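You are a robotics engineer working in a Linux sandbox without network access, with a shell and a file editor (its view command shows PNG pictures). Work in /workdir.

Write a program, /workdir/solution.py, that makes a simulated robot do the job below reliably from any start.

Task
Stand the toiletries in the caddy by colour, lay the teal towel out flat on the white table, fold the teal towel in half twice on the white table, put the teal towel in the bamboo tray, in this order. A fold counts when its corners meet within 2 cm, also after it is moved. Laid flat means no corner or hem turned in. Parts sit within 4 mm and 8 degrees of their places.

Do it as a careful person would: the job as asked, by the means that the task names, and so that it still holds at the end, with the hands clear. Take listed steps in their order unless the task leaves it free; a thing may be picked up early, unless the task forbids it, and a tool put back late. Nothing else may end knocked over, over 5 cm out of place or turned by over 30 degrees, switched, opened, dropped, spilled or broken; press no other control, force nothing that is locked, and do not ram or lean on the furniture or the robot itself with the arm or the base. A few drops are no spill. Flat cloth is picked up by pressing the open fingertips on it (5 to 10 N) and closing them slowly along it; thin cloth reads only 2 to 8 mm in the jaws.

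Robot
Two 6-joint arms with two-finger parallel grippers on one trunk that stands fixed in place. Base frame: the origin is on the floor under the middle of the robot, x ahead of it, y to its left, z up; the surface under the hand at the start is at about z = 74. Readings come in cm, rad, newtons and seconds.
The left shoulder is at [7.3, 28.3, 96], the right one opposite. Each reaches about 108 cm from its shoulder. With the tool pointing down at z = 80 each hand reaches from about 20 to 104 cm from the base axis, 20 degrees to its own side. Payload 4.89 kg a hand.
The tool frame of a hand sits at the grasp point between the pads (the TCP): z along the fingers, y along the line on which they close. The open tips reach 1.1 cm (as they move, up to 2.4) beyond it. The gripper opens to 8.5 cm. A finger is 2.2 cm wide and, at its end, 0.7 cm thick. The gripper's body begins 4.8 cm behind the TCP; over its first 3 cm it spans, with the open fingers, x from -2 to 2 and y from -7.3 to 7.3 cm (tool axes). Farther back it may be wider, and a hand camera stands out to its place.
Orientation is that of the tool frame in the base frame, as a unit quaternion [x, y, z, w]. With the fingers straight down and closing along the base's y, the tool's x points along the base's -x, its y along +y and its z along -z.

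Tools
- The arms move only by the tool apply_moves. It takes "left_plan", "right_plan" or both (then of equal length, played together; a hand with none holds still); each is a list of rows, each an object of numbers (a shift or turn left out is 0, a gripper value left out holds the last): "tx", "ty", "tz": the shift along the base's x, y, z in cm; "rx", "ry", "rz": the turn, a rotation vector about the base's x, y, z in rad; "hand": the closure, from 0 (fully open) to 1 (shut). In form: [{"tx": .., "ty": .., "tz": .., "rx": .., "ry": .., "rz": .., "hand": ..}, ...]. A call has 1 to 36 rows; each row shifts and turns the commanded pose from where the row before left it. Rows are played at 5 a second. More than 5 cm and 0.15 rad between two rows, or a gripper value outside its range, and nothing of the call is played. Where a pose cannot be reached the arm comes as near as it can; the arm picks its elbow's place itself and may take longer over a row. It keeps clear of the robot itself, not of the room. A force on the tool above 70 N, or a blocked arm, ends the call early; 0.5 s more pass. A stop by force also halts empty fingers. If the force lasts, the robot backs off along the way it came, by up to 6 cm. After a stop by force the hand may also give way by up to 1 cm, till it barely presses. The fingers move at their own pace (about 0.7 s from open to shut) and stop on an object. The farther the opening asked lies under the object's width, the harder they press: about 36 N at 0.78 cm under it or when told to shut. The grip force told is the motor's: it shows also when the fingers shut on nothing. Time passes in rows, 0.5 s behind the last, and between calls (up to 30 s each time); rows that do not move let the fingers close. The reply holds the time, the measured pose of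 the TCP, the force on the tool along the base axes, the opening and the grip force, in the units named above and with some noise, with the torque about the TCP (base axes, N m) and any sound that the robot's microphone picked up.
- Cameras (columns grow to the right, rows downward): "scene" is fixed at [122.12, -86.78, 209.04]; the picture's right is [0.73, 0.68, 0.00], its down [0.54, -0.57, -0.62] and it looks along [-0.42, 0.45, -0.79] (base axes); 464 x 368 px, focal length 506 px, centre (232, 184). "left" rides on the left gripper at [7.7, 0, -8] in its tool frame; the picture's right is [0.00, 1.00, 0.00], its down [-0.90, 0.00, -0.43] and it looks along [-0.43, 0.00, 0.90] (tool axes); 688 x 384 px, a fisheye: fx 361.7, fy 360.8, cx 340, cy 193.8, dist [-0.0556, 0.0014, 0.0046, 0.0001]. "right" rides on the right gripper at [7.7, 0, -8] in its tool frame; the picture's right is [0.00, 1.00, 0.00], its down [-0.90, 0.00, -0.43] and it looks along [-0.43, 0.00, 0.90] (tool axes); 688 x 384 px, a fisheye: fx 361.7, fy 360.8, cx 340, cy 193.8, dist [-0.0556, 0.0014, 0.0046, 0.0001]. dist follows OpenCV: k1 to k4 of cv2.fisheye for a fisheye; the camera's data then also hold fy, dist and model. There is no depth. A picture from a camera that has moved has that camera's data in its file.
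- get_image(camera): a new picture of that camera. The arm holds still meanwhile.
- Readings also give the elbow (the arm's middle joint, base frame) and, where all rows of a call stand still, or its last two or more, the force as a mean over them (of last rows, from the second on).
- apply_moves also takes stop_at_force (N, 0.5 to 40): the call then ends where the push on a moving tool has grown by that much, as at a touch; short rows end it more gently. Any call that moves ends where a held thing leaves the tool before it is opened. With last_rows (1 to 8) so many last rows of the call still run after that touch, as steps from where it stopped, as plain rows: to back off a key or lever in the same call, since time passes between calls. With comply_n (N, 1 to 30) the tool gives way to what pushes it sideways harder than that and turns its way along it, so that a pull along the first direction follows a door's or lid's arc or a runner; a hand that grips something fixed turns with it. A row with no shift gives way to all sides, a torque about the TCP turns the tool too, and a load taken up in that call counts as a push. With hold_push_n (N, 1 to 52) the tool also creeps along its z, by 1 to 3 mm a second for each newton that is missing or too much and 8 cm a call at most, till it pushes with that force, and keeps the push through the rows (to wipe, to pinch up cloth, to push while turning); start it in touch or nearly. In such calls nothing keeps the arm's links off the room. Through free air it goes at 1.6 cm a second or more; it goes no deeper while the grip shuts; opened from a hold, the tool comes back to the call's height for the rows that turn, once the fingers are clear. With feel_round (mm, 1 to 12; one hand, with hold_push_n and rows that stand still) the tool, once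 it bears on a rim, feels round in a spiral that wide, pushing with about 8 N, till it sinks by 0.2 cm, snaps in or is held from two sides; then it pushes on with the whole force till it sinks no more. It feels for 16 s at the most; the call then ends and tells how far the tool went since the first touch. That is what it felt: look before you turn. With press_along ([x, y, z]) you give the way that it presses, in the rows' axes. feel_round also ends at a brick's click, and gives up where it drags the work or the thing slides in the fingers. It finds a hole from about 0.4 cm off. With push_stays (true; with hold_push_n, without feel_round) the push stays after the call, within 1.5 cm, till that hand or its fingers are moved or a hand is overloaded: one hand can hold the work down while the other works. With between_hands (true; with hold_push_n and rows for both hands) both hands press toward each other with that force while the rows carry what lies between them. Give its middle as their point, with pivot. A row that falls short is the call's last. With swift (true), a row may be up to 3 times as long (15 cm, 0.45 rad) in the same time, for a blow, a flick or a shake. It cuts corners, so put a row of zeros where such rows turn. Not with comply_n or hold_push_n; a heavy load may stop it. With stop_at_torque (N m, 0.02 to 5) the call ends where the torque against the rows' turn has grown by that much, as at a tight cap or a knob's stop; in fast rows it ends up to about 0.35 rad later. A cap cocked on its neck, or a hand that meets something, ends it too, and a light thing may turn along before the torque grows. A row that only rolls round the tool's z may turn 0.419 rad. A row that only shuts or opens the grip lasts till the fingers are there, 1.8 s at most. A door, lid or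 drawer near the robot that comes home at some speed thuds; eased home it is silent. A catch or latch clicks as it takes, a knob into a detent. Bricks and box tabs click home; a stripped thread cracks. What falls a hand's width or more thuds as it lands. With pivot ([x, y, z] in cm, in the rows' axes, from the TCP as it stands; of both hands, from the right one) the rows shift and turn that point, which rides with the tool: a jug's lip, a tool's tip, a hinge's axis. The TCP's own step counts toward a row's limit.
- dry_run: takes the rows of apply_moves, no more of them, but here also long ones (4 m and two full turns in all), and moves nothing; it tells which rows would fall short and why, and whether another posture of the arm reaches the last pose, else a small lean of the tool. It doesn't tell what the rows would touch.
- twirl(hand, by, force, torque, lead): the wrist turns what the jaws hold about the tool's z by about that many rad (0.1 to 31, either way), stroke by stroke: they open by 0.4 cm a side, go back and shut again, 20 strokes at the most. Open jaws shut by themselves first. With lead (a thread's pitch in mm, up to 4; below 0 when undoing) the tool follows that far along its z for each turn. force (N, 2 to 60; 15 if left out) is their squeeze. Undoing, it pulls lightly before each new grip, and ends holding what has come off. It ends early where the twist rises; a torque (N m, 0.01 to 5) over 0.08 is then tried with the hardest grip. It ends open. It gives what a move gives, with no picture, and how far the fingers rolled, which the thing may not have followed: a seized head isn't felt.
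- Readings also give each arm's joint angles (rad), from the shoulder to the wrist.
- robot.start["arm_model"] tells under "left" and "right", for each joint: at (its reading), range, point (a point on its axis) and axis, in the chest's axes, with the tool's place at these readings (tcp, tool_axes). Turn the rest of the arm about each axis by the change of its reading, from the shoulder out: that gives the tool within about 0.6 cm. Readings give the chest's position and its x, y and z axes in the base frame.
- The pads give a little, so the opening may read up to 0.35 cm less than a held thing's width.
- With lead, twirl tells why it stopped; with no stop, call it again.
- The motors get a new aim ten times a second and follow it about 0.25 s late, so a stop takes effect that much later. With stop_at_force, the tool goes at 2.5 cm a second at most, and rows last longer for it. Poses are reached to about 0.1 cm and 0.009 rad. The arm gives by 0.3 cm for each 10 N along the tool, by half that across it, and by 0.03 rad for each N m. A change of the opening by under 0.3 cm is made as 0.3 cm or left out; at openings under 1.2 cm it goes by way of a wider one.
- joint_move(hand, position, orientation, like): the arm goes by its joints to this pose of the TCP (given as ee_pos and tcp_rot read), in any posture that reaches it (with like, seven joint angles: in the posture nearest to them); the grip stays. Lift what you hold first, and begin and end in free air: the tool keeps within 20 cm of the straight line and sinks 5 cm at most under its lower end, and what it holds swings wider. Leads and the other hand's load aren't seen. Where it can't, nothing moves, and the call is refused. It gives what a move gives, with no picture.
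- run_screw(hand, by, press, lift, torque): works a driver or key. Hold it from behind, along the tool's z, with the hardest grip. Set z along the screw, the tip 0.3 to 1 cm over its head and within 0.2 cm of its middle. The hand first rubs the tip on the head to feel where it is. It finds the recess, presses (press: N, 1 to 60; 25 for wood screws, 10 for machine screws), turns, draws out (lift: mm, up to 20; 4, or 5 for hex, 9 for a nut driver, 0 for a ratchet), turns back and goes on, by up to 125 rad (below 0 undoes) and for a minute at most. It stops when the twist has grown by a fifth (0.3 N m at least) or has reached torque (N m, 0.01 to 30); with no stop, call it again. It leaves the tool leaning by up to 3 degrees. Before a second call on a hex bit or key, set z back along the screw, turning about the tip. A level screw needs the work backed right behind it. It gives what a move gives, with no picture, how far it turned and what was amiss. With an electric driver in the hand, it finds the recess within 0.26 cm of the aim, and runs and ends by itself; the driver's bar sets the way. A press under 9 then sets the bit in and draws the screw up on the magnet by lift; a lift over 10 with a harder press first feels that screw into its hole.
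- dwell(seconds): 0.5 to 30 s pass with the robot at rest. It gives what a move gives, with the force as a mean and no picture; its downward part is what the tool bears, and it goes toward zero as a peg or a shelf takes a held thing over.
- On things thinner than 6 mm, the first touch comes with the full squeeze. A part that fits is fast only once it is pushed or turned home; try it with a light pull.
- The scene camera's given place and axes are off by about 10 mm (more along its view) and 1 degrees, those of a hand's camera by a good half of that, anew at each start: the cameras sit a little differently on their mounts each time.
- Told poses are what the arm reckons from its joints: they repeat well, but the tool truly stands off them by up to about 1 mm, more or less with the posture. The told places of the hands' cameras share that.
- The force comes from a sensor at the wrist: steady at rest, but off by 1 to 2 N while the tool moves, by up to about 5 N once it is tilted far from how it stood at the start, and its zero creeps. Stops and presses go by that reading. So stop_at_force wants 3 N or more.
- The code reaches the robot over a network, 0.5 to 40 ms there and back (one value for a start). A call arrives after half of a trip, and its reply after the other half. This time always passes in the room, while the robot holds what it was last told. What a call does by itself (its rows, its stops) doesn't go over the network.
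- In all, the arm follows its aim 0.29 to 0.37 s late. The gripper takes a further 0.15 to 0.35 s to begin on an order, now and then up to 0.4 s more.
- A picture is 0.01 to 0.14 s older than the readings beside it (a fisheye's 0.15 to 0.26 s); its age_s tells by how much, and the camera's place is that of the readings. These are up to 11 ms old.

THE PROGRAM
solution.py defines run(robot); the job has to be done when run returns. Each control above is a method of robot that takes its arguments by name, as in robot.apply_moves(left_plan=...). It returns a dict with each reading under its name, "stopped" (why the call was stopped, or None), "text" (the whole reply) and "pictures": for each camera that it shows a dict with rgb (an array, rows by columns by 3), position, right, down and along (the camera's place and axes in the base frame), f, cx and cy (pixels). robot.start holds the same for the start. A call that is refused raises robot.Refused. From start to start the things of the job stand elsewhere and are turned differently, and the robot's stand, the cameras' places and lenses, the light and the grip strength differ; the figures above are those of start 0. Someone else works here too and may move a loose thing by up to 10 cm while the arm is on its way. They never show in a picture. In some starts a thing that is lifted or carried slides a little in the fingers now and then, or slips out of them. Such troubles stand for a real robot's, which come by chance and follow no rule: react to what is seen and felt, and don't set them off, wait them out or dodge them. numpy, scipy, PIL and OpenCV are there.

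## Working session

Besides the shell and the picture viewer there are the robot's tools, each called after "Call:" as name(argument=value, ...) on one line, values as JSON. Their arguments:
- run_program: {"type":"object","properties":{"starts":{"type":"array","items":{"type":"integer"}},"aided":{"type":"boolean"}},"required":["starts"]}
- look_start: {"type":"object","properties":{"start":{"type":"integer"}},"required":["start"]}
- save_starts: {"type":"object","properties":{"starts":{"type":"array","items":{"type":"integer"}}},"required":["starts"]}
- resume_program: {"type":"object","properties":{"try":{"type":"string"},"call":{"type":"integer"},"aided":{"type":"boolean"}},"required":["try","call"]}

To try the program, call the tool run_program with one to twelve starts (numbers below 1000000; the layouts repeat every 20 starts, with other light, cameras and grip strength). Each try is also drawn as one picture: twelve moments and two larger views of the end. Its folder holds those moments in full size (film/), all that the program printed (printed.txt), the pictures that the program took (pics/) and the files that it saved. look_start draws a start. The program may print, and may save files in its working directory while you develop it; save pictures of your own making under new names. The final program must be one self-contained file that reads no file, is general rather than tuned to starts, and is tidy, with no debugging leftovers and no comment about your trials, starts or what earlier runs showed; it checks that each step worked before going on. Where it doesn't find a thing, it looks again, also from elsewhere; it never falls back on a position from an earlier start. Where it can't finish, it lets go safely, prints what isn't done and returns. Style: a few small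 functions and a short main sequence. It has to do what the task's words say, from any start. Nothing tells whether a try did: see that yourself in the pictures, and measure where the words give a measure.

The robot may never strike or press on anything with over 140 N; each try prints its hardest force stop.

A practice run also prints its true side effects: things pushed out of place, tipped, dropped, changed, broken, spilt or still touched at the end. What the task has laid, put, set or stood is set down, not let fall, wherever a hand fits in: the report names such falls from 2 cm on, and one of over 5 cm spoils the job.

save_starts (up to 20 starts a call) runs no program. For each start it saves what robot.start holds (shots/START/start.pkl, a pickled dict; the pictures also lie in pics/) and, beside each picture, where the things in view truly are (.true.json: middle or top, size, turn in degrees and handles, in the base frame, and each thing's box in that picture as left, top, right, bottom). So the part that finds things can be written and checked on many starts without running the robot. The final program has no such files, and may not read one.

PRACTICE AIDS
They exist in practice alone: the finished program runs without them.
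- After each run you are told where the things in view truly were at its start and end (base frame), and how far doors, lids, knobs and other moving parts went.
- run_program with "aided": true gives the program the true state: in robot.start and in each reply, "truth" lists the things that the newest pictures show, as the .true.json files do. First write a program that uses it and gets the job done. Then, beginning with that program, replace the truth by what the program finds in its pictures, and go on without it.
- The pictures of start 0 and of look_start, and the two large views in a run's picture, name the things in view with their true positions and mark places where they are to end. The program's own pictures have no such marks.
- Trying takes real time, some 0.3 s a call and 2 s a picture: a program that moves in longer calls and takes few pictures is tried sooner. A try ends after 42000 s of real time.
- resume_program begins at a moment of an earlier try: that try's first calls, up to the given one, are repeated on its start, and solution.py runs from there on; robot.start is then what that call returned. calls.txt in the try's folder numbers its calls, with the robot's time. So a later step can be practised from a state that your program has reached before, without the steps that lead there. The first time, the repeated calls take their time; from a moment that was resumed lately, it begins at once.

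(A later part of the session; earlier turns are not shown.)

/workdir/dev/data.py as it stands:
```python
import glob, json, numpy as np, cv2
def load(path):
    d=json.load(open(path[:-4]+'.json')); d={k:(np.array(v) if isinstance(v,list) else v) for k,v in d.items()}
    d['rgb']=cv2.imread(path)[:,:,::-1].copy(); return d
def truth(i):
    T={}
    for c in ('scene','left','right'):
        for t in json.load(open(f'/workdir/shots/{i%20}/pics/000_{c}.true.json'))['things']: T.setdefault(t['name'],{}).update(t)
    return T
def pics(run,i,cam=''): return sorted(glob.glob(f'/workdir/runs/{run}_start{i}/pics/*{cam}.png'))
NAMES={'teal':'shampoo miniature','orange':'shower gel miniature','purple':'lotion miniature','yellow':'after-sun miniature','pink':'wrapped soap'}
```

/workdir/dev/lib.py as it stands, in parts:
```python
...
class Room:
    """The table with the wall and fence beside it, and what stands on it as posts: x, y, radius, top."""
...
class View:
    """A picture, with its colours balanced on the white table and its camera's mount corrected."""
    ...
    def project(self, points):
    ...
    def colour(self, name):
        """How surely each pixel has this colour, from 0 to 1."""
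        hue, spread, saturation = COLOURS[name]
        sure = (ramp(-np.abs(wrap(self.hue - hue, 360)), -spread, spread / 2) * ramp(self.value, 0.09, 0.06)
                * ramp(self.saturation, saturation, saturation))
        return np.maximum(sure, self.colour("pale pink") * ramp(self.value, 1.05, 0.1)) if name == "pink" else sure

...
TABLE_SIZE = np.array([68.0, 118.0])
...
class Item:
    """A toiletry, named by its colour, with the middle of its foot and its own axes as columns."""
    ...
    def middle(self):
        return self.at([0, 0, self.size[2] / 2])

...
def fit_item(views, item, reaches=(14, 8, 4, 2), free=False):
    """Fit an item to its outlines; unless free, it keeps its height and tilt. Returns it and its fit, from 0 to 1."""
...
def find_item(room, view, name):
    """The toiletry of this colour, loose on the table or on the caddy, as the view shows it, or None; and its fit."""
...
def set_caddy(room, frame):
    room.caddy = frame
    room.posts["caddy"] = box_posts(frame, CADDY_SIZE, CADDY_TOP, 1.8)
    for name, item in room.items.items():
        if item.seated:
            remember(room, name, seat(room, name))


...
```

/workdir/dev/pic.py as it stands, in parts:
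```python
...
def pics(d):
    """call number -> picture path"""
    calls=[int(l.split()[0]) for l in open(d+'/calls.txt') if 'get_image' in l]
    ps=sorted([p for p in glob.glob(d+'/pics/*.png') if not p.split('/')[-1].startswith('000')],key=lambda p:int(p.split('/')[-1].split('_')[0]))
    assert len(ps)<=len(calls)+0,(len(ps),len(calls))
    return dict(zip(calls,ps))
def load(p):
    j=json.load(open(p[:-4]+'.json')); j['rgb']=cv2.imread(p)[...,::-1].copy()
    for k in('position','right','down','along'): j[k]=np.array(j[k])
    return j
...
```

View /workdir/dev/m.png

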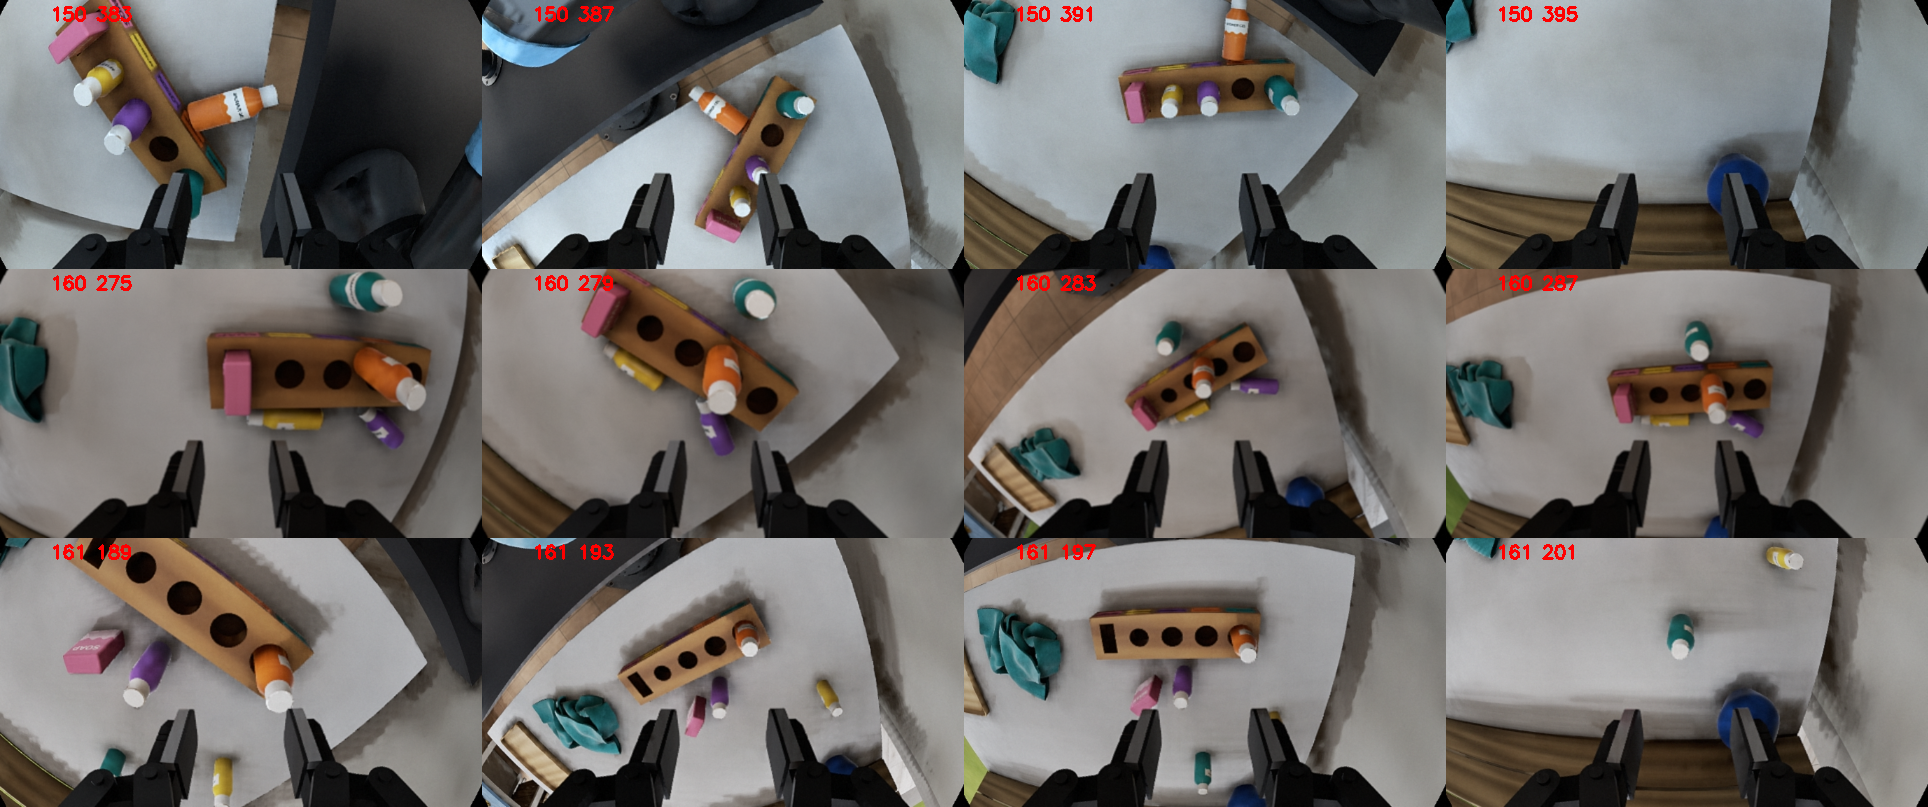

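```bash
cd /workdir && cat src/*.py > dev/lib.py; cat > dev/t_50.py <<'E'
import sys,time,glob,json; sys.path.insert(0,'dev')
import lib; from lib import *
from pic import load,pics
from data import truth
np.set_printoptions(precision=2,suppress=True,linewidth=200)
lib.log=print; lib.item_error=lambda it: ''
def setup(s):
    d=f'runs/068_start{s}'; T=truth(s%20); M=np.array(json.loads([l for l in open(d+'/log.txt') if 'MOUNT' in l][0].split('MOUNT')[1]))
    room=Room(); c=np.array(T['white table']['top'][:2]); room.low,room.high=c-TABLE_SIZE/2,c+TABLE_SIZE/2; set_caddy(room,np.r_[T['caddy']['centre'][:2],np.radians(T['caddy']['yaw'])])
    return room,M,pics(d)
lie=lambda yaw:Rotation.from_euler('zyz',[0,np.pi/2,yaw]).as_matrix()
CASES=((150,(383,387,391,174,178,182),[23,33.7,75.6],lie(np.radians(204))),(160,(275,279,283,287,174,178,182),[51.8,29.6,82.2],np.eye(3)),(161,(189,193,197,177,181,185),[34.2,29.9,79.4],np.eye(3)))
if __name__=='__main__':
  out=[]
  for s,ks,mid,ax in CASES:
    room,M,P=setup(s); true=Item('orange',mid-4.6*ax[:,2],ax)
    for k in ks:
        v=View(load(P[k]),M); it,sc=find_item(room,v,'orange'); f,fs=fit_item([v],true,(6,4,2)); print(s,k,'found',round(sc,2),it and it.middle(),'true fit',round(fs,2),f.middle()-mid)
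        if k in ks[:3]:
            im=v.picture['rgb'][...,::-1].copy(); m=v.colour('orange')*v.clear>0.5; im[m]=im[m]//2+np.uint8([0,127,0]); x,y=v.project(mid).astype(int); out.append(np.pad(im,((200,200),(200,200),(0,0)))[y+80:y+320,x+40:x+360])
  cv2.imwrite('dev/m.png',np.vstack([np.hstack(out[i:i+3]) for i in range(0,len(out),3)]))
E
python dev/t_50.py
```

```text
150 383 found 0.3 None true fit 0.5 [-0.03 -0.01 -0.  ]
150 387 found 0.3 None true fit 0.62 [-0.05 -0.01 -0.  ]
150 391 found 0.3 None true fit 0.64 [-0.04 -0.01 -0.  ]
150 174 found 0.3 None true fit 0.36 [-0.11 -0.07 -0.  ]
150 178 found 0.48 [23.11 33.74 75.6 ] true fit 0.56 [ 0.11  0.03 -0.  ]
150 182 found 0.3 None true fit 0.4 [-0.11 -0.02 -0.  ]
160 275 found 0.3 None true fit 0.43 [0.06 0.08 0.  ]
160 279 found 0.3 None true fit 0.45 [ 0.06 -0.01 -0.  ]
160 283 found 0.3 None true fit 0.42 [ 0.05 -0.2   0.  ]
160 287 found 0.3 None true fit 0.4 [ 0.08 -0.1  -0.  ]
160 174 found 0.43 [51.81 29.52 82.2 ] true fit 0.48 [ 0.01 -0.08  0.  ]
160 178 found 0.48 [51.71 29.53 82.2 ] true fit 0.53 [-0.09 -0.07  0.  ]
160 182 found 0.42 [51.8  29.49 82.2 ] true fit 0.47 [ 0.   -0.11  0.  ]
161 189 found 0.3 None true fit 0.07 [ 0.01 -0.07 -0.  ]
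161 193 found 0.3 None true fit -0.08 [ 1.   -0.33 -0.  ]
161 197 found 0.3 None true fit 0.04 [ 1.02  0.27 -0.  ]
161 177 found 0.3 None true fit -0.06 [0.38 0.16 0.  ]
161 181 found 0.3 None true fit 0.09 [ 0.07  0.02 -0.  ]
161 185 found 0.3 None true fit -0.03 [ 0.3   0.13 -0.  ]
```

View /workdir/dev/m.png

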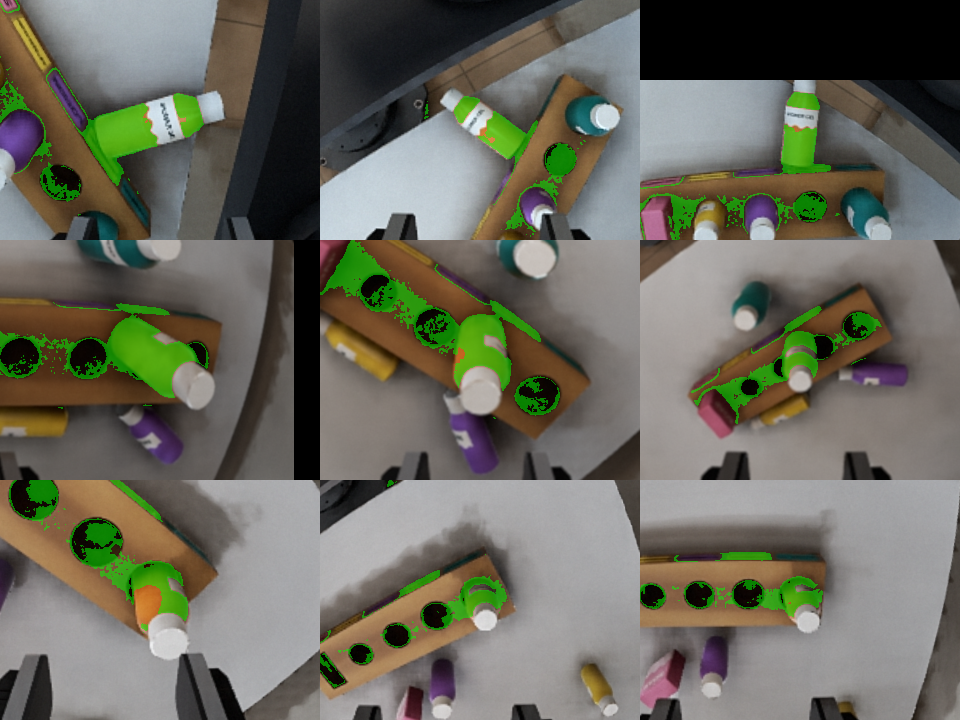

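```bash
cd /workdir; ls; cmp solution.py dev/solution_cand3.py && echo same; wc solution.py; ls src; diff -r src dev/src_065 | head -200
```

```text
__pycache__
dev
pics
runs
shots
solution.py
src
start0
same
 1787 12128 92428 solution.py
a_core.py
b_move.py
c_view.py
d_find.py
e_items.py
f_towel.py
g_cloth.py
h_fold.py
i_main.py
diff -r src/d_find.py dev/src_065/d_find.py
90,92d89
<     def tilt(self):
<         return np.arctan2(norm(self.axes[:2, 2]), self.axes[2, 2])
< 
94c91
<         return self.tilt() < 0.15
---
>         return self.axes[2, 2] > 0.9
105,107c102,104
<         """The item moved by the first half of x, and turned about its middle by the other."""
<         turn = Rotation.from_rotvec(x[3:]).as_matrix()
<         return Item(self.name, self.middle() + x[:3] + turn @ (self.foot - self.middle()), turn @ self.axes)
---
>         """The item moved over the table by x and y, and turned about its middle."""
>         turn = Rotation.from_euler("z", x[2]).as_matrix()
>         return Item(self.name, self.middle() + lifted(x[:2], 0) + turn @ (self.foot - self.middle()), turn @ self.axes)
132,133c129,130
< def fit_item(views, item, reaches=(14, 8, 4, 2), free=False):
<     """Fit an item to its outlines; unless free, it keeps its height and tilt. Returns it and its fit, from 0 to 1."""
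---
> def fit_item(views, item, reaches=(14, 8, 4, 2)):
>     """Fit a resting item to its outlines. Returns it and how well it explains the views, from 0 to 1."""
138,139c135
<     turns = item.name == SOAP or not item.stands()
<     x, spread = np.zeros(6), np.array([3, 3, 3 * free, 0.5 * free, 0.5 * free, 0.5 * turns]) + 1e-5
---
>     x, spread = np.zeros(3), np.array([3, 3, 0.5 if item.name == SOAP or not item.stands() else 0.001])
198,209d193
< 
< 
< def find_leaning(views, near):
<     """The toiletry round about this guess, at whatever tilt and height all these views show it; or None."""
<     points = near.middle() + lifted([grid([-8, -8], [8, 8], 0.5).reshape(-1, 2)] * 21, np.c_[-4:6:21j])
<     shown = evidence(views, near.name, points)
<     middle = points[shown > shown.max() - 0.2].mean(0)
<     turns = Rotation.from_euler("zyz", list(itertools.product((0, np.pi / 2), (1.0, 2.1), np.arange(6) * np.pi / 3)))
<     fits = [fit_item(views, Item(near.name, middle - 3.4 * axes[:, 2], axes), free=True) for axes in turns.as_matrix()]
<     item, score = max(fits, key=lambda found: found[1])
<     log("   leaning", round(score, 2), round(item.tilt(), 2), item.middle(), item_error(item))  #D
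<     return right_way_round(views, item) if score > 0.39 else None
diff -r src/e_items.py dev/src_065/e_items.py
98,99c98
<     """Look at what the views take for this item from other sides. Returns it once they agree, or else None."""
<     first = item
---
>     """Look at what the views take for this item from other sides. Returns it once two views agree, or else None."""
111c110
<     return find_leaning(views, first)
---
>     return None
315c314
<     """Clearance and poses to take a fallen item by a grip that leans toward its top and to set it on a free spot.
---
>     """Clearance and poses to take a lying item by a grip that leans toward its top and to set it on a free spot.
319c318
<     room, point, upright = arms.room, item.at([0, 0, GRIP_HEIGHT - 0.8]), item.tilt() - lean < 1.27
---
>     room, point, upright = arms.room, item.at([0, 0, GRIP_HEIGHT - 0.8]), lean > 0.3
323c322
<     z, pitch = (TABLE_Z + GRIP_HEIGHT - 0.8, sense * (lean - item.tilt())) if upright else pose[[2, 4]]
---
>     z, pitch = (TABLE_Z + GRIP_HEIGHT - 0.8, sense * (lean - np.pi / 2)) if upright else pose[[2, 4]]
351,354c350,352
<     """Set a lying or leaning item on its foot, or at least move it to where that can be done."""
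<     width = item.size[np.abs(item.axes[2, :2]).argmin()]
<     leans = [lean for lean in (0.8, 0.6, 0.4, 0, -0.3, -0.6) if lean < item.tilt() - 0.5]
<     plans = [plan_righting(arms, item, width, lean, sense) for lean in leans for sense in (1, -1)]
---
>     """Set a lying item on its foot, or at least move it to where that can be done."""
>     width = item.size[1 if abs(item.axes[2, 0]) > 0.7 else 0]
>     plans = [plan_righting(arms, item, width, lean, sense) for lean in (0.8, 0.6, 0.4, 0, -0.3, -0.6) for sense in (1, -1)]
```

```bash
cd /workdir; nproc; for d in runs/065_* runs/062_*; do echo $d $(stat -c '%y' $d/printed.txt | cut -c12-19) first $(ls -tr --time-style=+%T -l $d/pics | sed -n 2p | awk '{print $6}') last $(ls -t --time-style=+%T -l $d/pics | sed -n 2p | awk '{print $6}') calls $(wc -l < $d/calls.txt); done; cat dev/final.sh
```

```text
2
runs/065_start152 17:07:30 first 00:00:00 last 00:00:00 calls 1204
runs/065_start153 17:07:59 first 00:00:00 last 00:00:00 calls 651
runs/065_start154 17:07:59 first 00:00:00 last 00:00:00 calls 1607
runs/065_start155 17:07:56 first 00:00:00 last 00:00:00 calls 618
runs/065_start156 17:07:30 first 00:00:00 last 00:00:00 calls 737
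runs/065_start157 17:07:58 first 00:00:00 last 00:00:00 calls 1113
runs/065_start158 17:07:59 first 00:00:00 last 00:00:00 calls 875
runs/065_start159 17:07:30 first 00:00:00 last 00:00:00 calls 1052
runs/065_start160 17:21:32 first 00:00:00 last 00:00:00 calls 1731
runs/065_start161 17:08:01 first 00:00:00 last 00:00:00 calls 648
runs/065_start162 17:07:31 first 00:00:00 last 00:00:00 calls 1269
runs/065_start163 17:07:30 first 00:00:00 last 00:00:00 calls 485
runs/062_start133 14:47:12 first 00:00:00 last 00:00:00 calls 1134
runs/062_start135 14:47:12 first 00:00:00 last 00:00:00 calls 948
runs/062_start137 14:47:12 first 00:00:00 last 00:00:00 calls 669
runs/062_start143 14:47:35 first 00:00:00 last 00:00:00 calls 1312
runs/062_start144 14:57:17 first 00:00:00 last 00:00:00 calls 593
runs/062_start145 14:47:12 first 00:00:00 last 00:00:00 calls 522
runs/062_start146 14:47:12 first 00:00:00 last 00:00:00 calls 403
runs/062_start147 14:47:12 first 00:00:00 last 00:00:00 calls 383
runs/062_start148 14:47:36 first 00:00:00 last 00:00:00 calls 1255
runs/062_start149 14:47:36 first 00:00:00 last 00:00:00 calls 995
runs/062_start150 14:47:34 first 00:00:00 last 00:00:00 calls 1693
runs/062_start151 14:47:36 first 00:00:00 last 00:00:00 calls 414
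cat src/*.py | grep -v '#D$' | sed 's/^    gap, upright, pose, put = max/    gap, _, pose, put = max/' | sed 's/^        except Trouble as trouble:$/        except Trouble:/' > solution.py
python3 dev/lint.py solution.py
```

```bash
cd /workdir; cat src/e_items.py
```

```text
# ---------------------------------------------------------------- getting to know the room

ASIDE = {LEFT: posed([48, 34], 114), RIGHT: posed([48, -42], 114)}
GRIP_HEIGHT = 4.2    # the fingertips, above a toiletry's foot
SKIM = 1.3           # how high over the table a toiletry is carried, so that it has not far to fall
SQUEEZE = -0.6       # the least reckoned clearance with which the fingers still feel their way down


def survey(arms):
    """Find the table and what is on it, and learn how the hand cameras truly sit."""
    room = arms.room
    views = [View(arms.robot.start["pictures"][hand]) for hand in BOTH]
    for x, y, pitch in ((46, 23, 0.6), (58, 24, 0.3), (50, 16, 0.0), (42, 20, 0.3)):
        arms.move({hand: [posed([x, y * SIDE[hand]], 108, 0, pitch)] for hand in BOTH})
        views += [arms.look(hand) for hand in BOTH]
        find_table(room, views)
        find_vase(room, views)
        room.tray, room.caddy = find_tray(room, views), find_caddy(room, views[::2])
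        if len(views) > 4 and room.tray is not None and room.caddy is not None:
            break
    else:
        raise Trouble("the tray or the caddy is not to be seen")
    calibrate(arms, RIGHT, ((45, 1.2, 0, 0), (30, 1.6, 0, 6), (32, 0, 0.44, -5), (35, -1.6, 0.7, 0)))
    arms.travel({RIGHT: ASIDE[RIGHT]})
    views = views[::2] + calibrate(arms, LEFT, ((38, 0, 0.44, 0), (25, 2.0, 0.44, 7), (25, 0, 0.2, -7),
                                                (25, -0.8, 0, 7), (25, -2.0, 0.44, -7)))
    for view in views:
        view.remount(arms.mount[LEFT])
    for name in SIZES:
        remember(room, name, max((find_item(room, view, name) for view in views), key=lambda found: found[1])[0])
    cells = grid(room.low, room.high, 2.0)
    room.posts["towel"] = lifted(lifted(cells[evidence(views, "teal", lifted(cells, TABLE_Z + 1)) > 0], 1), TABLE_Z - 2)


def calibrate(arms, hand, stands):
    """Look at the caddy from these distances, yaws, pitches and offsets, and fit the camera's mount."""
    room = arms.room
    if hand == RIGHT:
        arms.travel({LEFT: posed([66, 28], 112)})
    for _ in range(3):
        views = [arms.inspect(hand, on_caddy(room.caddy, [0, 0]) + aside * lifted(unit(yaw + np.pi / 2), 0),
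                              distance, yaw, pitch) for distance, yaw, pitch, aside in stands]
        frame = find_caddy(room, views[-2:])
        frame, mount, counts = fit_caddy(views, room.caddy if frame is None else frame, np.zeros(6), (20, 10, 4, 2))
        log("cal", hand, mount[:3], np.degrees(mount[3:]), counts, caddy_error(frame))  #D
        if max(counts) > 90:
            set_caddy(room, frame)
        if sorted(counts)[1] > 90:
            arms.mount[hand] = mount
            return views
    raise Trouble(f"the {hand} camera does not get a good look at the caddy")


def set_caddy(room, frame):
    room.caddy = frame
    room.posts["caddy"] = box_posts(frame, CADDY_SIZE, CADDY_TOP, 1.8)
    for name, item in room.items.items():
        if item.seated:
            remember(room, name, seat(room, name))


def remember(room, name, item):
    room.items.pop(name, None) if item is None else room.items.update({name: item})
    room.posts[name] = np.zeros((0, 4)) if item is None else item.posts()


def seat(room, name):
    """The toiletry as it stands in its own place in the caddy."""
    item = Item(name, on_caddy(room.caddy, [PLACES[name], 0], CADDY_FLOOR),
                Rotation.from_euler("z", room.caddy[2]).as_matrix())
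    item.seated = True
    return item


def track_caddy(arms, view):
    """Correct the caddy's place by this view, or look for it anew. Returns whether it was where expected."""
    room = arms.room
    frame, _, (count,) = fit_caddy([view], room.caddy, reaches=(6, 3, 2))
    log("   caddy", count, caddy_error(frame))  #D
    if count >= 40:
        set_caddy(room, frame)
        return True
    for yaw in (0, 1.2, -1.2):
        view = arms.inspect(LEFT, on_caddy(room.caddy, [0, 0]), 40, yaw, 0.2, floor=CRUISE_Z + 3)
        frame = find_caddy(room, [view])
        if frame is not None:
            frame, _, (count,) = fit_caddy([view], frame)
            if count >= 50:
                there = norm(frame - room.caddy) < 0.5
                set_caddy(room, frame)
                return there
    raise Trouble("the caddy is not to be seen")


def confirm(arms, views, item, yaw):
    """Look at what the views take for this item from other sides. Returns it once they agree, or else None."""
    first = item
    for turn in (-1.5, 1.5, -0.7):
        views.append(arms.inspect(LEFT, item.middle(), 22, yaw + turn, -0.1))
        again = find_item(arms.room, views[-1], item.name)[0]
        for guess in (again, item) if again else (item,):
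            both, score = fit_item(views[-2:], guess, (6, 4, 2))
            log("   both", round(score, 2), both.stands(), item_error(both))  #D
            if score > 0.39 and both.stands():
                return both
            if score > 0.39 and again and not (item.stands() or again.stands()):
                return right_way_round(views[-2:] + [arms.inspect(LEFT, both.middle(), 24)], both)
        item = again or item
    return find_leaning(views, first)


def locate(arms, name):
    """Find a toiletry on the table: where it was last seen, else anywhere."""
    room = arms.room
    spots = [[x, y] for y in (0.8, 0.55, 0.25) for x in (0.25, 0.7)] * TABLE_SIZE + room.low
    stands = [(lifted(spot, TABLE_Z), 42, 0) for spot in spots]
    if name in room.items:
        stands = [(room.items[name].middle(), distance, yaw) for distance, yaw in ((23, 0.7), (38, -0.5))] + stands
    for point, distance, yaw in stands:
        view = arms.inspect(LEFT, point, distance, yaw, -0.1)
        if (item := find_item(room, view, name)[0]) and (item := confirm(arms, [view], item, yaw)):
            remember(room, name, item)
            return item
    raise Trouble(f"the {name} toiletry is not to be seen")


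# ---------------------------------------------------------------- standing the toiletries in the caddy

def way_down(arms, item, poses, widths):
    """For each pose that grips this item, the clearance on the way down to it with these openings."""
    but = (item.name, "caddy") if item.seated else (item.name,)
    return np.array([min(arms.room.clearance(LEFT, [raised(pose, up) for up in (0, 3, 7, 13)], width, but).min(), 1.6)
                     for pose, width in zip(poses, np.broadcast_to(widths, len(poses)))])


def upright_grips(item, pitch):
    """Poses that grip a standing item at this pitch, and the width that each holds."""
    step = np.pi / 2 if item.name == SOAP else np.pi / 12
    yaws = np.arange(-np.pi, np.pi, step) + heading(item.axes[:, 0]) % step * (item.name == SOAP)
    across = np.abs(np.sin(yaws - heading(item.axes[:, 0]))) > 0.7
    return posed(item.foot[:2], item.foot[2] + GRIP_HEIGHT, yaws, pitch), np.where(across, item.size[0], item.size[1])


def plan_grip(arms, item, pitches=(0, 0.2, 0.4, -0.2, 0.6, -0.4)):
    """The best way to take a standing item and put it in its place: clearance, both poses and the width held."""
    best, goal = None, seat(arms.room, item.name)
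    for pitch in pitches:
        (takes, widths), (puts, put_widths) = upright_grips(item, pitch), upright_grips(goal, pitch)
        take_gaps, put_gaps = way_down(arms, item, takes, widths + 2.2), way_down(arms, goal, puts, put_widths + 1.0)
        gaps = np.minimum.outer(take_gaps, put_gaps) - 9 * np.not_equal.outer(widths, put_widths)
        turns = np.abs(np.subtract.outer(takes[:, 3], puts[:, 3])) + np.abs(takes[:, 3:4]) + np.abs(puts[:, 3])
        scores = gaps + 0.2 * np.add.outer(take_gaps, put_gaps) - 0.8 * abs(pitch) - 0.04 * turns - 0.1 * put_widths
        i, j = np.unravel_index(scores.argmax(), scores.shape)
        if best is None or scores[i, j] > best[0]:
            best = scores[i, j], gaps[i, j], takes[i], puts[j], widths[i]
    return best[1:]


def holds(arms, width):
    return abs(arms.width(LEFT) - width + 0.1) < 0.45


def let_go(arms, width):
    """Open a little, so that the item can right itself between the fingers, and rise."""
    arms.grip([LEFT], [width + 0.3] * 3 + [width + 1.0])
    arms.move({LEFT: [at_height(arms.pose[LEFT], max(CRUISE_Z, arms.pose[LEFT][2]))]}, step=2.0)


def take(arms, item, pose, width):
    """Grip the item, if a last look finds it still in its place. Returns whether it is held."""
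    opening = min(width + 2.2, OPEN)
    arms.travel({LEFT: raised(pose, 9)}, width=opening)
    seen, score = fit_item([arms.look(LEFT)], item, (8, 4, 2))
    log("   over", round(score, 2), item_error(seen))  #D
    if score < 0.12 or norm(seen.middle() - item.middle()) > 0.7:
        return False
    if not arms.move({LEFT: [pose]}, step=1.5, stop_at_force=5):
        arms.grip([LEFT], np.linspace(width + 1.4, width - 0.8, 6))
        log("   grip", arms.width(LEFT), width)  #D
        if holds(arms, width):
            return True
    let_go(arms, opening - 1.0)
    return False


def low_way(room, item, poses, width):
    """The way through these poses, raised where the held item or the hand would not pass."""
    way, posts = sampled([poses], 1.5)[0], np.vstack(list(room.posts.values()))
    reach = norm(item.size[:2]) / 2 if item.stands() else item.size[2] - 2
    under = norm(way[:, None, :2] - posts[:, :2]) < posts[:, 2] + reach + 0.7
    ground = np.where(under, np.maximum(posts[:, 3], CADDY_TOP) + SKIM, TABLE_Z).max(1)
    way[:, 2] = np.maximum(way[:, 2], ground + SKIM + GRIP_HEIGHT)
    tight = way[:, 2] < CRUISE_Z
    while tight.any():
        tight[tight] = room.clearance(LEFT, way[tight], width) < 0.7
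        way[tight, 2] += 1.5
        tight &= way[:, 2] < CRUISE_Z
    return at_height(way, ndimage.maximum_filter1d(way[:, 2], 3))


def carry(arms, item, goal, width):
    """Take the held item to just over this pose: low, if it is known where all else stands."""
    room, here = arms.room, arms.pose[LEFT]
    room.posts.pop(item.name, None)
    floor = here[2] if len(room.items) == len(SIZES) else CRUISE_Z
    steps = posed(np.r_[[[0, 0]], 8 * unit(room.caddy[2] + np.arange(4) * np.pi / 2)])
    ways = [low_way(room, item, at_height([here, here + out, goal + back, goal], floor), width)
            for out, back in itertools.product(steps, repeat=2)]
    for way in sorted(ways, key=lambda way: (way[:, 2] - TABLE_Z - GRIP_HEIGHT).sum())[:5]:
        if arms.clearance({LEFT: way}, width) > 0.3 and arms.reaches({LEFT: way}):
            arms.move({LEFT: way}, step=1.6, persist=False)
            break
    else:
        log("   high")  #D
        arms.travel({LEFT: at_height(goal, CRUISE_Z)}, step=2.2)
    log("   carried", (way[:, 2] - TABLE_Z - GRIP_HEIGHT).round().astype(int), arms.width(LEFT), arms.pose[LEFT])  #D
    if arms.reply["stopped"] or not holds(arms, width):
        raise Trouble(f"the {item.name} toiletry has slipped")


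def set_down(arms, item, pose, width):
    """Set the held item on the table by this pose, or else where the hand is, feeling for the table."""
    if holds(arms, width):
        with contextlib.suppress(Trouble):
            carry(arms, item, pose, width)
    if holds(arms, width):
        arms.move({LEFT: [at_height(arms.pose[LEFT], min(pose[2], arms.pose[LEFT][2]) - 1)]}, step=0.2, stop_at_force=4)


def leave(arms, name, width):
    """Let the item go and see where it has come to rest: in its place, or elsewhere."""
    room, below = arms.room, lifted(arms.pose[LEFT][:2], TABLE_Z)
    remember(room, name, Item(name, below, np.eye(3)))
    let_go(arms, width)
    if not (in_box(below, room.caddy, np.add(CADDY_SIZE, 3)) and seen_seated(arms, name)):
        locate(arms, name)


def rim_contact(arms):
    """Press the held item lightly on what stops it, and tell from the torque where on its foot that is."""
    loads = []
    for by in (-0.13, 0.55):
        arms.move({LEFT: [raised(arms.pose[LEFT], by)]})
        arms.reply = arms.robot.dwell(seconds=0.5)
        loads.append(np.r_[arms.force(LEFT), arms.reply["left_ft_torque"]])
    force, torque = np.split(loads[0] - loads[1], 2)
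    foot = TIP * tool_axes(arms.pose[LEFT])[:, 2] - GRIP_HEIGHT * UP
    log("      load", force, torque)  #D
    return np.cross(UP, 100 * torque - np.cross(foot, force))[:2] / max(force[2], 1) * (force[2] > 1)


def ease_in(arms, name, pose, width):
    """Lower the item into its hole; where it meets the rim, lift it and shift away from there."""
    rim, shift, last = pose[2] + CADDY_TOP - CADDY_FLOOR, np.zeros(2), np.zeros(2)
    for _ in range(10):
        aim = pose + posed(turned(shift, arms.room.caddy[2]), -0.5)
        arms.move({LEFT: [at_height(aim, arms.pose[LEFT][2])]})
        arms.move({LEFT: [aim]}, step=0.15, stop_at_force=4)
        log("   down", round(arms.pose[LEFT][2] - rim, 2), truth_offset(name))  #D
        if not holds(arms, width) or arms.pose[LEFT][2] > rim + 0.8:
            break
        if arms.pose[LEFT][2] < rim - 1.0:
            return arms.grip([LEFT], [width - 0.8] * 3, hold_push_n=4, press_along=[0, 0, -1])
        contact = turned(rim_contact(arms), -arms.room.caddy[2]) / SIZES[name][:2]
        away = -contact / (norm(contact) + 1e-6)
        log("      away", away, contact)  #D
        shift, last = 0.7 * shift + away * (0.17 if away @ last > 0.7 else 0.1), away
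    arms.move({LEFT: [raised(arms.pose[LEFT], 2 * SKIM * holds(arms, width))]}, step=1.5)
    raise Trouble(f"the {name} toiletry has slid in the fingers or does not find its hole")


def square_up(arms, soap, width):
    """Close once on the two faces of the soap that are not this far apart: that sets it true to the hand."""
    poses, widths = map(np.concatenate, zip(*(upright_grips(soap, pitch) for pitch in (0, 0.3, -0.3))))
    gaps = way_down(arms, soap, poses, widths + 2.2) - 9 * (widths == width)
    k = np.argmax(gaps - np.abs(poses[:, 3:5]) @ [0.04, 0.8])
    if gaps[k] > 0.3 and take(arms, soap, poses[k], widths[k]):
        let_go(arms, widths[k])


def line_up(arms, item, put, width):
    """Bring the held item to just over its hole and look at the caddy from there. Returns the pose that seats it."""
    room, yaw = arms.room, put[3] - arms.room.caddy[2]
    carry(arms, item, put, width)
    for above in (2 * SKIM, 5.0, 9.0):
        arms.move({LEFT: [at_height(put, CADDY_TOP + GRIP_HEIGHT + above)]}, step=1.0, stop_at_force=5)
        view = arms.look(LEFT)
        log("   look", above, fit_caddy([view], room.caddy, reaches=(6, 3, 2))[2])  #D
        if fit_caddy([view], room.caddy, reaches=(6, 3, 2))[2][0] >= 40:
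            break
    if not (holds(arms, width) and track_caddy(arms, view)):
        raise Trouble("the toiletry has slipped or the caddy has moved")
    return np.r_[seat(room, item.name).at([0, 0, GRIP_HEIGHT]), put[3] + wrap(room.caddy[2] + yaw - put[3]), put[4:]]


def stow(arms, item):
    """Take a standing item to its place in the caddy, or else put it back."""
    gap, pose, put, width = plan_grip(arms, item)
    log(item.name, item_error(item), "gap", round(gap, 2), pose, put, width)  #D
    if gap < SQUEEZE:
        raise Trouble(f"there is no room to take the {item.name} toiletry")
    if item.name == SOAP:
        square_up(arms, item, width)
    if take(arms, item, pose, width):
        try:
            ease_in(arms, item.name, line_up(arms, item, put, width), width)
        except Trouble:
            set_down(arms, item, pose, width)
        leave(arms, item.name, width)


def plan_righting(arms, item, width, lean, sense):
    """Clearance and poses to take a fallen item by a grip that leans toward its top and to set it on a free spot.

    From a good lean it is swung upright; else it is laid there so that it can be taken that way next.
    """
    room, point, upright = arms.room, item.at([0, 0, GRIP_HEIGHT - 0.8]), item.tilt() - lean < 1.27
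    pose = posed(point[:2], max(TABLE_Z + 0.5 + 0.8 * abs(lean), point[2] - 0.6),
                 heading(sense * item.axes[:, 2]), sense * lean)
    spots = grid([35, -10], [80, 40], 5).reshape(-1, 2)
    z, pitch = (TABLE_Z + GRIP_HEIGHT - 0.8, sense * (lean - item.tilt())) if upright else pose[[2, 4]]
    puts = posed(spots[np.argsort(-room.free_gap(spots))[:16], None], z, np.arange(-3, 3.1, 0.5), pitch).reshape(-1, 6)
    then = raised(puts, 7) if upright else posed(puts[:, :2], z + 0.7, puts[:, 3], sense * 0.8)
    gaps = np.min([room.clearance(LEFT, poses, width + 1, [item.name]) for poses in (puts, raised(puts, 14), then)], 0)
    k = np.argmax(np.minimum(gaps, 3) + 0.3 * np.minimum(room.free_gap(puts[:, :2]), 10)
                  - 0.05 * norm(puts[:, :2] - [55, 15]) - 0.1 * abs(puts[:, 3] - pose[3]))
    return min(way_down(arms, item, [pose], width + 2.2)[0], gaps[k]), upright, pose, puts[k]


def draw_clear(arms, item):
    """With the shut fingertips on it, draw a lying item a little way from what it lies against."""
    room, middle, ways = arms.room, item.middle(), unit(np.arange(24) * np.pi / 12)
    away = ways[np.argmax(room.free_gap(middle[:2] + 2 * ways, (item.name, "towel")))]
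    backs, turns = np.array(list(itertools.product((0.5, 0.2, -0.1), np.arange(12) * np.pi / 6))).T
    poses = posed(middle[:2] - np.outer(backs, away), middle[2] + 1, wrap(heading(away) + turns))
    gaps = way_down(arms, item, poses, 0)
    pose = poses[np.argmax(np.minimum(gaps, -0.2) + 0.3 * (backs - np.abs(np.sin(turns))) - 0.01 * np.abs(poses[:, 3]))]
    log("   clear", gaps, pose)  #D
    if gaps.max() < SQUEEZE:
        raise Trouble(f"there is no room to take the {item.name} toiletry")
    arms.travel({LEFT: raised(pose, 6)}, width=0)
    arms.move({LEFT: [raised(pose, -0.5)]}, step=0.2, stop_at_force=3)
    slide = posed(np.outer(np.clip(np.arange(-1, 3.5, 0.25), 0, 2.6), away))
    arms.play({LEFT: arms.pose[LEFT] + slide}, hold_push_n=4, press_along=[0, 0, -1])
    let_go(arms, 0)


def stand_up(arms, item):
    """Set a lying or leaning item on its foot, or at least move it to where that can be done."""
    width = item.size[np.abs(item.axes[2, :2]).argmin()]
    leans = [lean for lean in (0.8, 0.6, 0.4, 0, -0.3, -0.6) if lean < item.tilt() - 0.5]
    plans = [plan_righting(arms, item, width, lean, sense) for lean in leans for sense in (1, -1)]
    gap, upright, pose, put = max(plans, key=lambda plan: min(plan[0], 1.2) + 0.8 * plan[1])
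    log(item.name, "lies", item_error(item), "gap", round(gap, 2), pose, put)  #D
    if gap < -0.2:
        draw_clear(arms, item)
    elif take(arms, item, pose, width):
        set_down(arms, item, put, width)
        leave(arms, item.name, width)


def seen_seated(arms, name):
    """Whether the item's colour and top show in its place in the caddy, from either side. If so, that is noted."""
    for turn in (np.pi / 2, -np.pi / 2, np.pi / 2):
        view = arms.inspect(LEFT, seat(arms.room, name).middle(), 24, wrap(arms.room.caddy[2] + turn), 0.0)
        if track_caddy(arms, view):
            item = seat(arms.room, name)
            facing = item.size[0] / 2 * unit(heading(view.position - item.foot))
            body = item.foot + np.linspace([[0, 0, 0.6], [*facing, 3.2]], [[0, 0, 3], [*facing, 0.68 * item.size[2]]], 9)
            seen, score = fit_item([view], item, (4, 2))
            log("   seated", evidence([view], name, body).T.ravel().round(1), seen.foot - item.foot, round(whiteness(view, item), 2), round(score, 2), truth_offset(name))  #D
            top_fits = score > 0.2 if name == SOAP else whiteness(view, item) > 0.1
            if top_fits and (evidence([view], name, body) > 0.3).sum() >= 4 and norm(seen.foot - item.foot) < 0.6:
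                remember(arms.room, name, item)
                return True
    return False


def stand_toiletries(arms):
    """Put each toiletry in its place, those that are easy to get at first, and try again where it fails."""
    room, tries = arms.room, dict.fromkeys(SIZES, 0)

    def ease(name):
        item = room.items.get(name)
        return (min(plan_grip(arms, item)[0], 1.0) if item and item.stands() else 0) - 0.3 * tries[name]

    while left := [name for name in SIZES if name not in room.items or not room.items[name].seated]:
        name = max(left, key=ease)
        tries[name] += 1
        if tries[name] > 12:
            raise Trouble(f"the {name} toiletry would not go into the caddy")
        try:
            item = locate(arms, name)
            if not (in_box(item.foot, room.caddy, CADDY_SIZE) and seen_seated(arms, name)):
                (stow if item.stands() else stand_up)(arms, item)
        except Trouble as trouble:
            log("TROUBLE", trouble)  #D
            tries[name] += 3
            seen_seated(arms, name)
```

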